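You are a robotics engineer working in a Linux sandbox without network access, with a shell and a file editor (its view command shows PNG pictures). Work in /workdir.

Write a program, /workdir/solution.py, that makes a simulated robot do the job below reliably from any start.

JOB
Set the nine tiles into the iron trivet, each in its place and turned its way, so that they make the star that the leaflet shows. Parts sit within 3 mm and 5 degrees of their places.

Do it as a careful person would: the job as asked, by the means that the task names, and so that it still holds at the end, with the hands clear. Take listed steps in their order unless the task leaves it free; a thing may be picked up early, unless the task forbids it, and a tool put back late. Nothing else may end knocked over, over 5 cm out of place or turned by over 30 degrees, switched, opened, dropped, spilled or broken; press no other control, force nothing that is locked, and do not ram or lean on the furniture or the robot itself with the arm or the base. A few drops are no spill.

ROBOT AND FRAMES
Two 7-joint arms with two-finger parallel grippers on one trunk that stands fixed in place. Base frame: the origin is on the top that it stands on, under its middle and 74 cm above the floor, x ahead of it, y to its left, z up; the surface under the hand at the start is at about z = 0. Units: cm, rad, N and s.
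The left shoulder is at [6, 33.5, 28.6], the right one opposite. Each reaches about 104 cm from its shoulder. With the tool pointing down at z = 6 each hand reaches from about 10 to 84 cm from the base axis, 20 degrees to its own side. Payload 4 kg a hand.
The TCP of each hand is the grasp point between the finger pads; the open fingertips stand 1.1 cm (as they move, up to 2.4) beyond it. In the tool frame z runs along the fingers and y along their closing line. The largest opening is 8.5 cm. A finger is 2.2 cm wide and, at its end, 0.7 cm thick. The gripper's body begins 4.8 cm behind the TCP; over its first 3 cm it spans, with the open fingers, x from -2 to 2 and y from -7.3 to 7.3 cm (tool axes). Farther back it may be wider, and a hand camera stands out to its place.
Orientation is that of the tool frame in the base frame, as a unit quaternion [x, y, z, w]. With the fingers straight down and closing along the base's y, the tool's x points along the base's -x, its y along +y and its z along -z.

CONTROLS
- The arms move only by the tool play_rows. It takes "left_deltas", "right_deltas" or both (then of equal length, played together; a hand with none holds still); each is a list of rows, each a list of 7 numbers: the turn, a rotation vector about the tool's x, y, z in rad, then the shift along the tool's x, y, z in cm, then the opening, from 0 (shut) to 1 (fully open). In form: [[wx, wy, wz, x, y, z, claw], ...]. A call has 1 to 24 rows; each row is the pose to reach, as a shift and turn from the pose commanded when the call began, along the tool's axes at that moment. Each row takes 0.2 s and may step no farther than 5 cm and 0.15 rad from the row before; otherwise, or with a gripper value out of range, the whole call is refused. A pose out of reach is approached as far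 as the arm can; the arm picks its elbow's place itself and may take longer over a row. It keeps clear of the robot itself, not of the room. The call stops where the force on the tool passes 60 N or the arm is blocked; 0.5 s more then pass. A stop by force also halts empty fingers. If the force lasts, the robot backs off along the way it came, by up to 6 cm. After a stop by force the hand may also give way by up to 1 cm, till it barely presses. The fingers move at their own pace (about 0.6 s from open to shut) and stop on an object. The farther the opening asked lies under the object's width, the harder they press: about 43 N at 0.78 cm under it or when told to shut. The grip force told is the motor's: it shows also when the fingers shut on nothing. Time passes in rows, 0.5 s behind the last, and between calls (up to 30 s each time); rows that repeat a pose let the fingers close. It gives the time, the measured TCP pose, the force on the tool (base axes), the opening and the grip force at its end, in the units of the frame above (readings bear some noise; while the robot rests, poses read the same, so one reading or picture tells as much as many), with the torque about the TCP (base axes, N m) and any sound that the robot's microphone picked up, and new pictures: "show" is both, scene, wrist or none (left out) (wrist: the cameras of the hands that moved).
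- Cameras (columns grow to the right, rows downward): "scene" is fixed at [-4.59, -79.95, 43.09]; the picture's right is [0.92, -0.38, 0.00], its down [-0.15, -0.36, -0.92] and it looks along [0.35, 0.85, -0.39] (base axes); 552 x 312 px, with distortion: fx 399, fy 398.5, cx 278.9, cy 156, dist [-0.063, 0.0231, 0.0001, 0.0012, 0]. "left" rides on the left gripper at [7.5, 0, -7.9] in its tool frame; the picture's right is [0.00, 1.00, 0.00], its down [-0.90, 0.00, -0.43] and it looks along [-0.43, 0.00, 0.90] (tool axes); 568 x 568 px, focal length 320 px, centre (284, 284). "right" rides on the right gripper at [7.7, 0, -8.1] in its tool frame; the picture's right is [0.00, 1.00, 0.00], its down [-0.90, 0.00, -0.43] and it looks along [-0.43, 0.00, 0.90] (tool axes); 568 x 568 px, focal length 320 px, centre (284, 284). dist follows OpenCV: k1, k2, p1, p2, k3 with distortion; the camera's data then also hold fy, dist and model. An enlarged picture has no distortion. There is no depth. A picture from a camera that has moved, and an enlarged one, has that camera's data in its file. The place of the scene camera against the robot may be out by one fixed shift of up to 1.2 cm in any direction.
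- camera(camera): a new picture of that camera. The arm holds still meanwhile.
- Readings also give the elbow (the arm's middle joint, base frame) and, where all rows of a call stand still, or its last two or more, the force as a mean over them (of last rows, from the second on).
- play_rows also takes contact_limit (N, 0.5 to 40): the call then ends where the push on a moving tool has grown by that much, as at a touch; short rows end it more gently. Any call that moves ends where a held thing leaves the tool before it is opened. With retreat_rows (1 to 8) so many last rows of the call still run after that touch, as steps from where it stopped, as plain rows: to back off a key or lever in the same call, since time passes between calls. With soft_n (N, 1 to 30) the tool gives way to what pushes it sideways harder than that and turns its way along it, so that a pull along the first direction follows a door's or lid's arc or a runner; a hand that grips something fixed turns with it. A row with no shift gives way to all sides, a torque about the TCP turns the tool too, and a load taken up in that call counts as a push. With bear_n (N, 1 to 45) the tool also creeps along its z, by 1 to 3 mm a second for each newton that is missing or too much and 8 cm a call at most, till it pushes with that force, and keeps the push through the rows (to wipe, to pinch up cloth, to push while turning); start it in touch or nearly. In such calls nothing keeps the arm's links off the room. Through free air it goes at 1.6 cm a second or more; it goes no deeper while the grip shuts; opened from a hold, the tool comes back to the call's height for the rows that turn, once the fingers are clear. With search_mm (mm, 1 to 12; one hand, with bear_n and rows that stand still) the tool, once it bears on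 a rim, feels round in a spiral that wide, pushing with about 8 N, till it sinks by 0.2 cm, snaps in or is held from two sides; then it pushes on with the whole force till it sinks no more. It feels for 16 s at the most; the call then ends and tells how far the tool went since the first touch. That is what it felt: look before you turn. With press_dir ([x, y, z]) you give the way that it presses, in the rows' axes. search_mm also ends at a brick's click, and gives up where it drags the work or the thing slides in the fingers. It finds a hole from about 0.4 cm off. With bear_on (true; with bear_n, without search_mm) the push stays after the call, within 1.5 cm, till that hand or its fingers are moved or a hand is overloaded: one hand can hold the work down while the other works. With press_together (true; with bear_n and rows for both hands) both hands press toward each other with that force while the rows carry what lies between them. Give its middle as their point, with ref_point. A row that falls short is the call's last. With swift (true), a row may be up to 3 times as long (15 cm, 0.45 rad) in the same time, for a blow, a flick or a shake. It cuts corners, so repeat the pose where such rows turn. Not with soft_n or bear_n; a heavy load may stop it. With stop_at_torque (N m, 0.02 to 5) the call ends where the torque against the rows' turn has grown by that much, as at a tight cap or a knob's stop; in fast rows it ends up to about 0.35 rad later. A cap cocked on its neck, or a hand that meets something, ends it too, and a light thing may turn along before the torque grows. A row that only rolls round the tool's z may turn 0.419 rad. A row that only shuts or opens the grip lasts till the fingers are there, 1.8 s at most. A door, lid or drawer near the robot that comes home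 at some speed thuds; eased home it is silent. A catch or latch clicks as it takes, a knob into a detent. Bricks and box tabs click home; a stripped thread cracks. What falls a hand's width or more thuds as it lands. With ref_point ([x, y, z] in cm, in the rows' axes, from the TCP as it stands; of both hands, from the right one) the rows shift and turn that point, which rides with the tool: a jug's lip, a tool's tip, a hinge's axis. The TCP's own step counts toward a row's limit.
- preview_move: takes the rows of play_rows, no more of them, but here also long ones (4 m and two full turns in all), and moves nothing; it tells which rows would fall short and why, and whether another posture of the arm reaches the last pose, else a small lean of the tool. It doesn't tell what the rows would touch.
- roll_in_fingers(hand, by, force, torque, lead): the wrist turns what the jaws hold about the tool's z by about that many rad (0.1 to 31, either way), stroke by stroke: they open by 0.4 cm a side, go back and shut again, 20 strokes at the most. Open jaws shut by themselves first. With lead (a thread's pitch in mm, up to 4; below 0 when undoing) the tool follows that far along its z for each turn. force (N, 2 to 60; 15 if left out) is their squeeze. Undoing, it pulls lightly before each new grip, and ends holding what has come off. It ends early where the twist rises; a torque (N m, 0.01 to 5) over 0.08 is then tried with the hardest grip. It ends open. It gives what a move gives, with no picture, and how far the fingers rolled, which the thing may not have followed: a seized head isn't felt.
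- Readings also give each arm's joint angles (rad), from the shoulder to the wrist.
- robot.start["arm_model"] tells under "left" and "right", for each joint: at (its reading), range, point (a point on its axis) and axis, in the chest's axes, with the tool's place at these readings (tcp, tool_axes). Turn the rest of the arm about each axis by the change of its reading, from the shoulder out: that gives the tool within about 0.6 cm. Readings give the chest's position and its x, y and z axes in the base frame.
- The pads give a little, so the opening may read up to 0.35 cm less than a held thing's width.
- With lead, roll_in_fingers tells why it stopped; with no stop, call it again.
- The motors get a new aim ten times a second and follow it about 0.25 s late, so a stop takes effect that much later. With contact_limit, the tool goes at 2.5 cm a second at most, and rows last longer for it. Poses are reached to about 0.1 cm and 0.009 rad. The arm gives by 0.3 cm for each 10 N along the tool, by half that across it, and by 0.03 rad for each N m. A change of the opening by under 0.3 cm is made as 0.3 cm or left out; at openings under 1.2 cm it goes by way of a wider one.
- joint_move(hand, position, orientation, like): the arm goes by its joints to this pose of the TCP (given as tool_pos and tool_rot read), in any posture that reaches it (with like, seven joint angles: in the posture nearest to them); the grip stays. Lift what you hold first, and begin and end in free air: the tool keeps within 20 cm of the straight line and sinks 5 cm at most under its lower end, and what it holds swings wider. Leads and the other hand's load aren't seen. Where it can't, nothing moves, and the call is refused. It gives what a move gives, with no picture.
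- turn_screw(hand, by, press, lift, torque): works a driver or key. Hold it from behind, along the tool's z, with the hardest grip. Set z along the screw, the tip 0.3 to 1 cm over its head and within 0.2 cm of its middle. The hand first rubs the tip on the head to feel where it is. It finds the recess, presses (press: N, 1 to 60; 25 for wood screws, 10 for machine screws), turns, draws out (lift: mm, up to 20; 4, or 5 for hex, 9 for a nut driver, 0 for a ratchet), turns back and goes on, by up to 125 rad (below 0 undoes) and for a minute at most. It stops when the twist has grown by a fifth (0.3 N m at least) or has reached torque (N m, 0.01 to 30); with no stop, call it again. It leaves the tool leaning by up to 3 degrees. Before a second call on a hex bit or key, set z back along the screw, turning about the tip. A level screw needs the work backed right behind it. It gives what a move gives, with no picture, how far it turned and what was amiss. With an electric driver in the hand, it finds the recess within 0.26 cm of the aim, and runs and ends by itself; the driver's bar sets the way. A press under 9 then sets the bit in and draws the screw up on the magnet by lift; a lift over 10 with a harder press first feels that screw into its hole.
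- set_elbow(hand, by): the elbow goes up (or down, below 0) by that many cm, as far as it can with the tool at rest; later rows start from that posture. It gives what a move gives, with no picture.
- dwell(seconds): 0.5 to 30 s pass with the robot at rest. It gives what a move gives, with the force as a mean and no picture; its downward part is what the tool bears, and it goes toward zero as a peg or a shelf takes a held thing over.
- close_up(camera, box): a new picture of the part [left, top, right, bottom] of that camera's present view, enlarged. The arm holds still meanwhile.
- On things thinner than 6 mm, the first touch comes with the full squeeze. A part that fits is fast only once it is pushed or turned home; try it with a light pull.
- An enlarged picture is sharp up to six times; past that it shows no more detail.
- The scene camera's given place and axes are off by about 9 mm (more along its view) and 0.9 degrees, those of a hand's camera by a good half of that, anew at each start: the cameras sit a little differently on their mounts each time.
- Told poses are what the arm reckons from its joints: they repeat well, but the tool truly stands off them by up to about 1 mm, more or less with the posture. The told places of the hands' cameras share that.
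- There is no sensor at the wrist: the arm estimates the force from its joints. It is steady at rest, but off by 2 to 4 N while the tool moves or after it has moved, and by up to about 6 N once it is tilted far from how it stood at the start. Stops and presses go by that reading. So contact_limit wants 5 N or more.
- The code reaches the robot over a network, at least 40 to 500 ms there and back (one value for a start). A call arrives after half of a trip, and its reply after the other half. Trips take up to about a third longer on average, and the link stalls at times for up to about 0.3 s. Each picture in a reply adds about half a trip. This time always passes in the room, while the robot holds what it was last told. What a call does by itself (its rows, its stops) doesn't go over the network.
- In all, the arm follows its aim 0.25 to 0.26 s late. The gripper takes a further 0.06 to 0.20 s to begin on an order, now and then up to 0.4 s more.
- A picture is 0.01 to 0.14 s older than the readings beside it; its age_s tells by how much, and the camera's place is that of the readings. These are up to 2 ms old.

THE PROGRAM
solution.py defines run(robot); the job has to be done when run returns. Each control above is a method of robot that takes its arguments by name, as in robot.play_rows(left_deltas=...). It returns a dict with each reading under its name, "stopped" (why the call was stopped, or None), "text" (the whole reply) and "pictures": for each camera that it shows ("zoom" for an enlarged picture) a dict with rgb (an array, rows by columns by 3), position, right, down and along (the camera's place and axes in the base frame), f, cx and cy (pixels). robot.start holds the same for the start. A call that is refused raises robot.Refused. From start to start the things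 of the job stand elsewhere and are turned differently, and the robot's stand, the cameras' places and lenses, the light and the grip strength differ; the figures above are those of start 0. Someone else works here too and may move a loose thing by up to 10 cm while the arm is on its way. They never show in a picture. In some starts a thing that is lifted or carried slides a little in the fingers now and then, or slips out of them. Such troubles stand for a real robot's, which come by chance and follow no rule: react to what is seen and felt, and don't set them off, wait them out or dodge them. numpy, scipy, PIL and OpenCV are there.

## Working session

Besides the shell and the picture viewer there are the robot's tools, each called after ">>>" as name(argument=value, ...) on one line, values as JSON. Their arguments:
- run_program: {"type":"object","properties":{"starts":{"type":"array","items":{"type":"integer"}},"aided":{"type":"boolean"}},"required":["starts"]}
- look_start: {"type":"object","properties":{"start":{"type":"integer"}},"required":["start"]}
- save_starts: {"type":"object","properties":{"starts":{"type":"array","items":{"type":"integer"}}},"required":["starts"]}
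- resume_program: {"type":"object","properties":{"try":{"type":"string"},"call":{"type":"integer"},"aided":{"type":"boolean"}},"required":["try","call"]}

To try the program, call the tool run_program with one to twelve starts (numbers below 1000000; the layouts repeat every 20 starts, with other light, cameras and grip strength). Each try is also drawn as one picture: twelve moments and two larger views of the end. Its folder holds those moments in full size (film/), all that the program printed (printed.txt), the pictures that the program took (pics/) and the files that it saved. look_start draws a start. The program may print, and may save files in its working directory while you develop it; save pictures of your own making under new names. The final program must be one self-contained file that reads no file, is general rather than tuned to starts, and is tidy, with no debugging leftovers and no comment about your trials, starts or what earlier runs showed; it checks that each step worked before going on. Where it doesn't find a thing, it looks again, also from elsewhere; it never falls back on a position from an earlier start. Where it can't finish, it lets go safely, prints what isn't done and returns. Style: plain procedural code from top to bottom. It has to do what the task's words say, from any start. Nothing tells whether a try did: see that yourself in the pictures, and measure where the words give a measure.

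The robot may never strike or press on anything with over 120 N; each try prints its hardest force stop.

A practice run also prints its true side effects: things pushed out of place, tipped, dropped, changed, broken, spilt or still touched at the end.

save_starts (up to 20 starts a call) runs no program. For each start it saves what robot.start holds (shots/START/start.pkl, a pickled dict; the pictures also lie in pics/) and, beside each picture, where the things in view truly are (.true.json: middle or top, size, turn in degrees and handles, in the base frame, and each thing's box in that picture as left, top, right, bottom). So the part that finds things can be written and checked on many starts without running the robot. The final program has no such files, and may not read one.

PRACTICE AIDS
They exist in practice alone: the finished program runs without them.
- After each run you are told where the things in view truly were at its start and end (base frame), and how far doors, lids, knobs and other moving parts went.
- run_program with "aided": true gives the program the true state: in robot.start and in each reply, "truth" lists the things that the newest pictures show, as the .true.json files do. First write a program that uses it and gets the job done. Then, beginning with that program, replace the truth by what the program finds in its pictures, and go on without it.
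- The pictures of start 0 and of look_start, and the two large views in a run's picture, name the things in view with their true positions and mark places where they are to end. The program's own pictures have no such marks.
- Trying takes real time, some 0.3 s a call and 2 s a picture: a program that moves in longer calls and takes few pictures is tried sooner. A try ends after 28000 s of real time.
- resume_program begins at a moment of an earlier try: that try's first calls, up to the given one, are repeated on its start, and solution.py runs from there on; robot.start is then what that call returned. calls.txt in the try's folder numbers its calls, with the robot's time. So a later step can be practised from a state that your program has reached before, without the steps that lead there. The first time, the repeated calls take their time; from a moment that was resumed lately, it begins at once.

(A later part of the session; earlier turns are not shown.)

View /workdir/tmp/a.png

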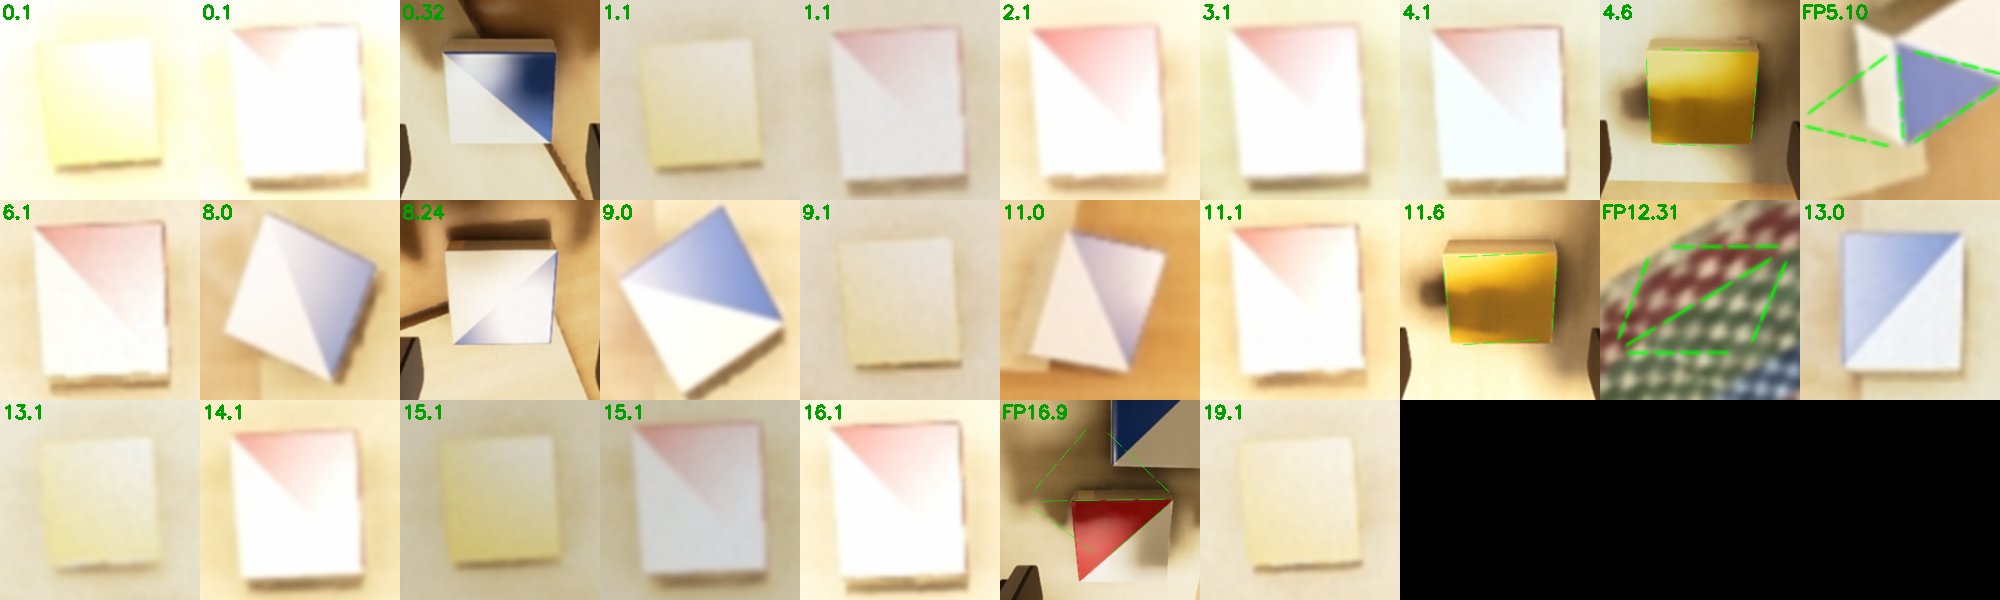

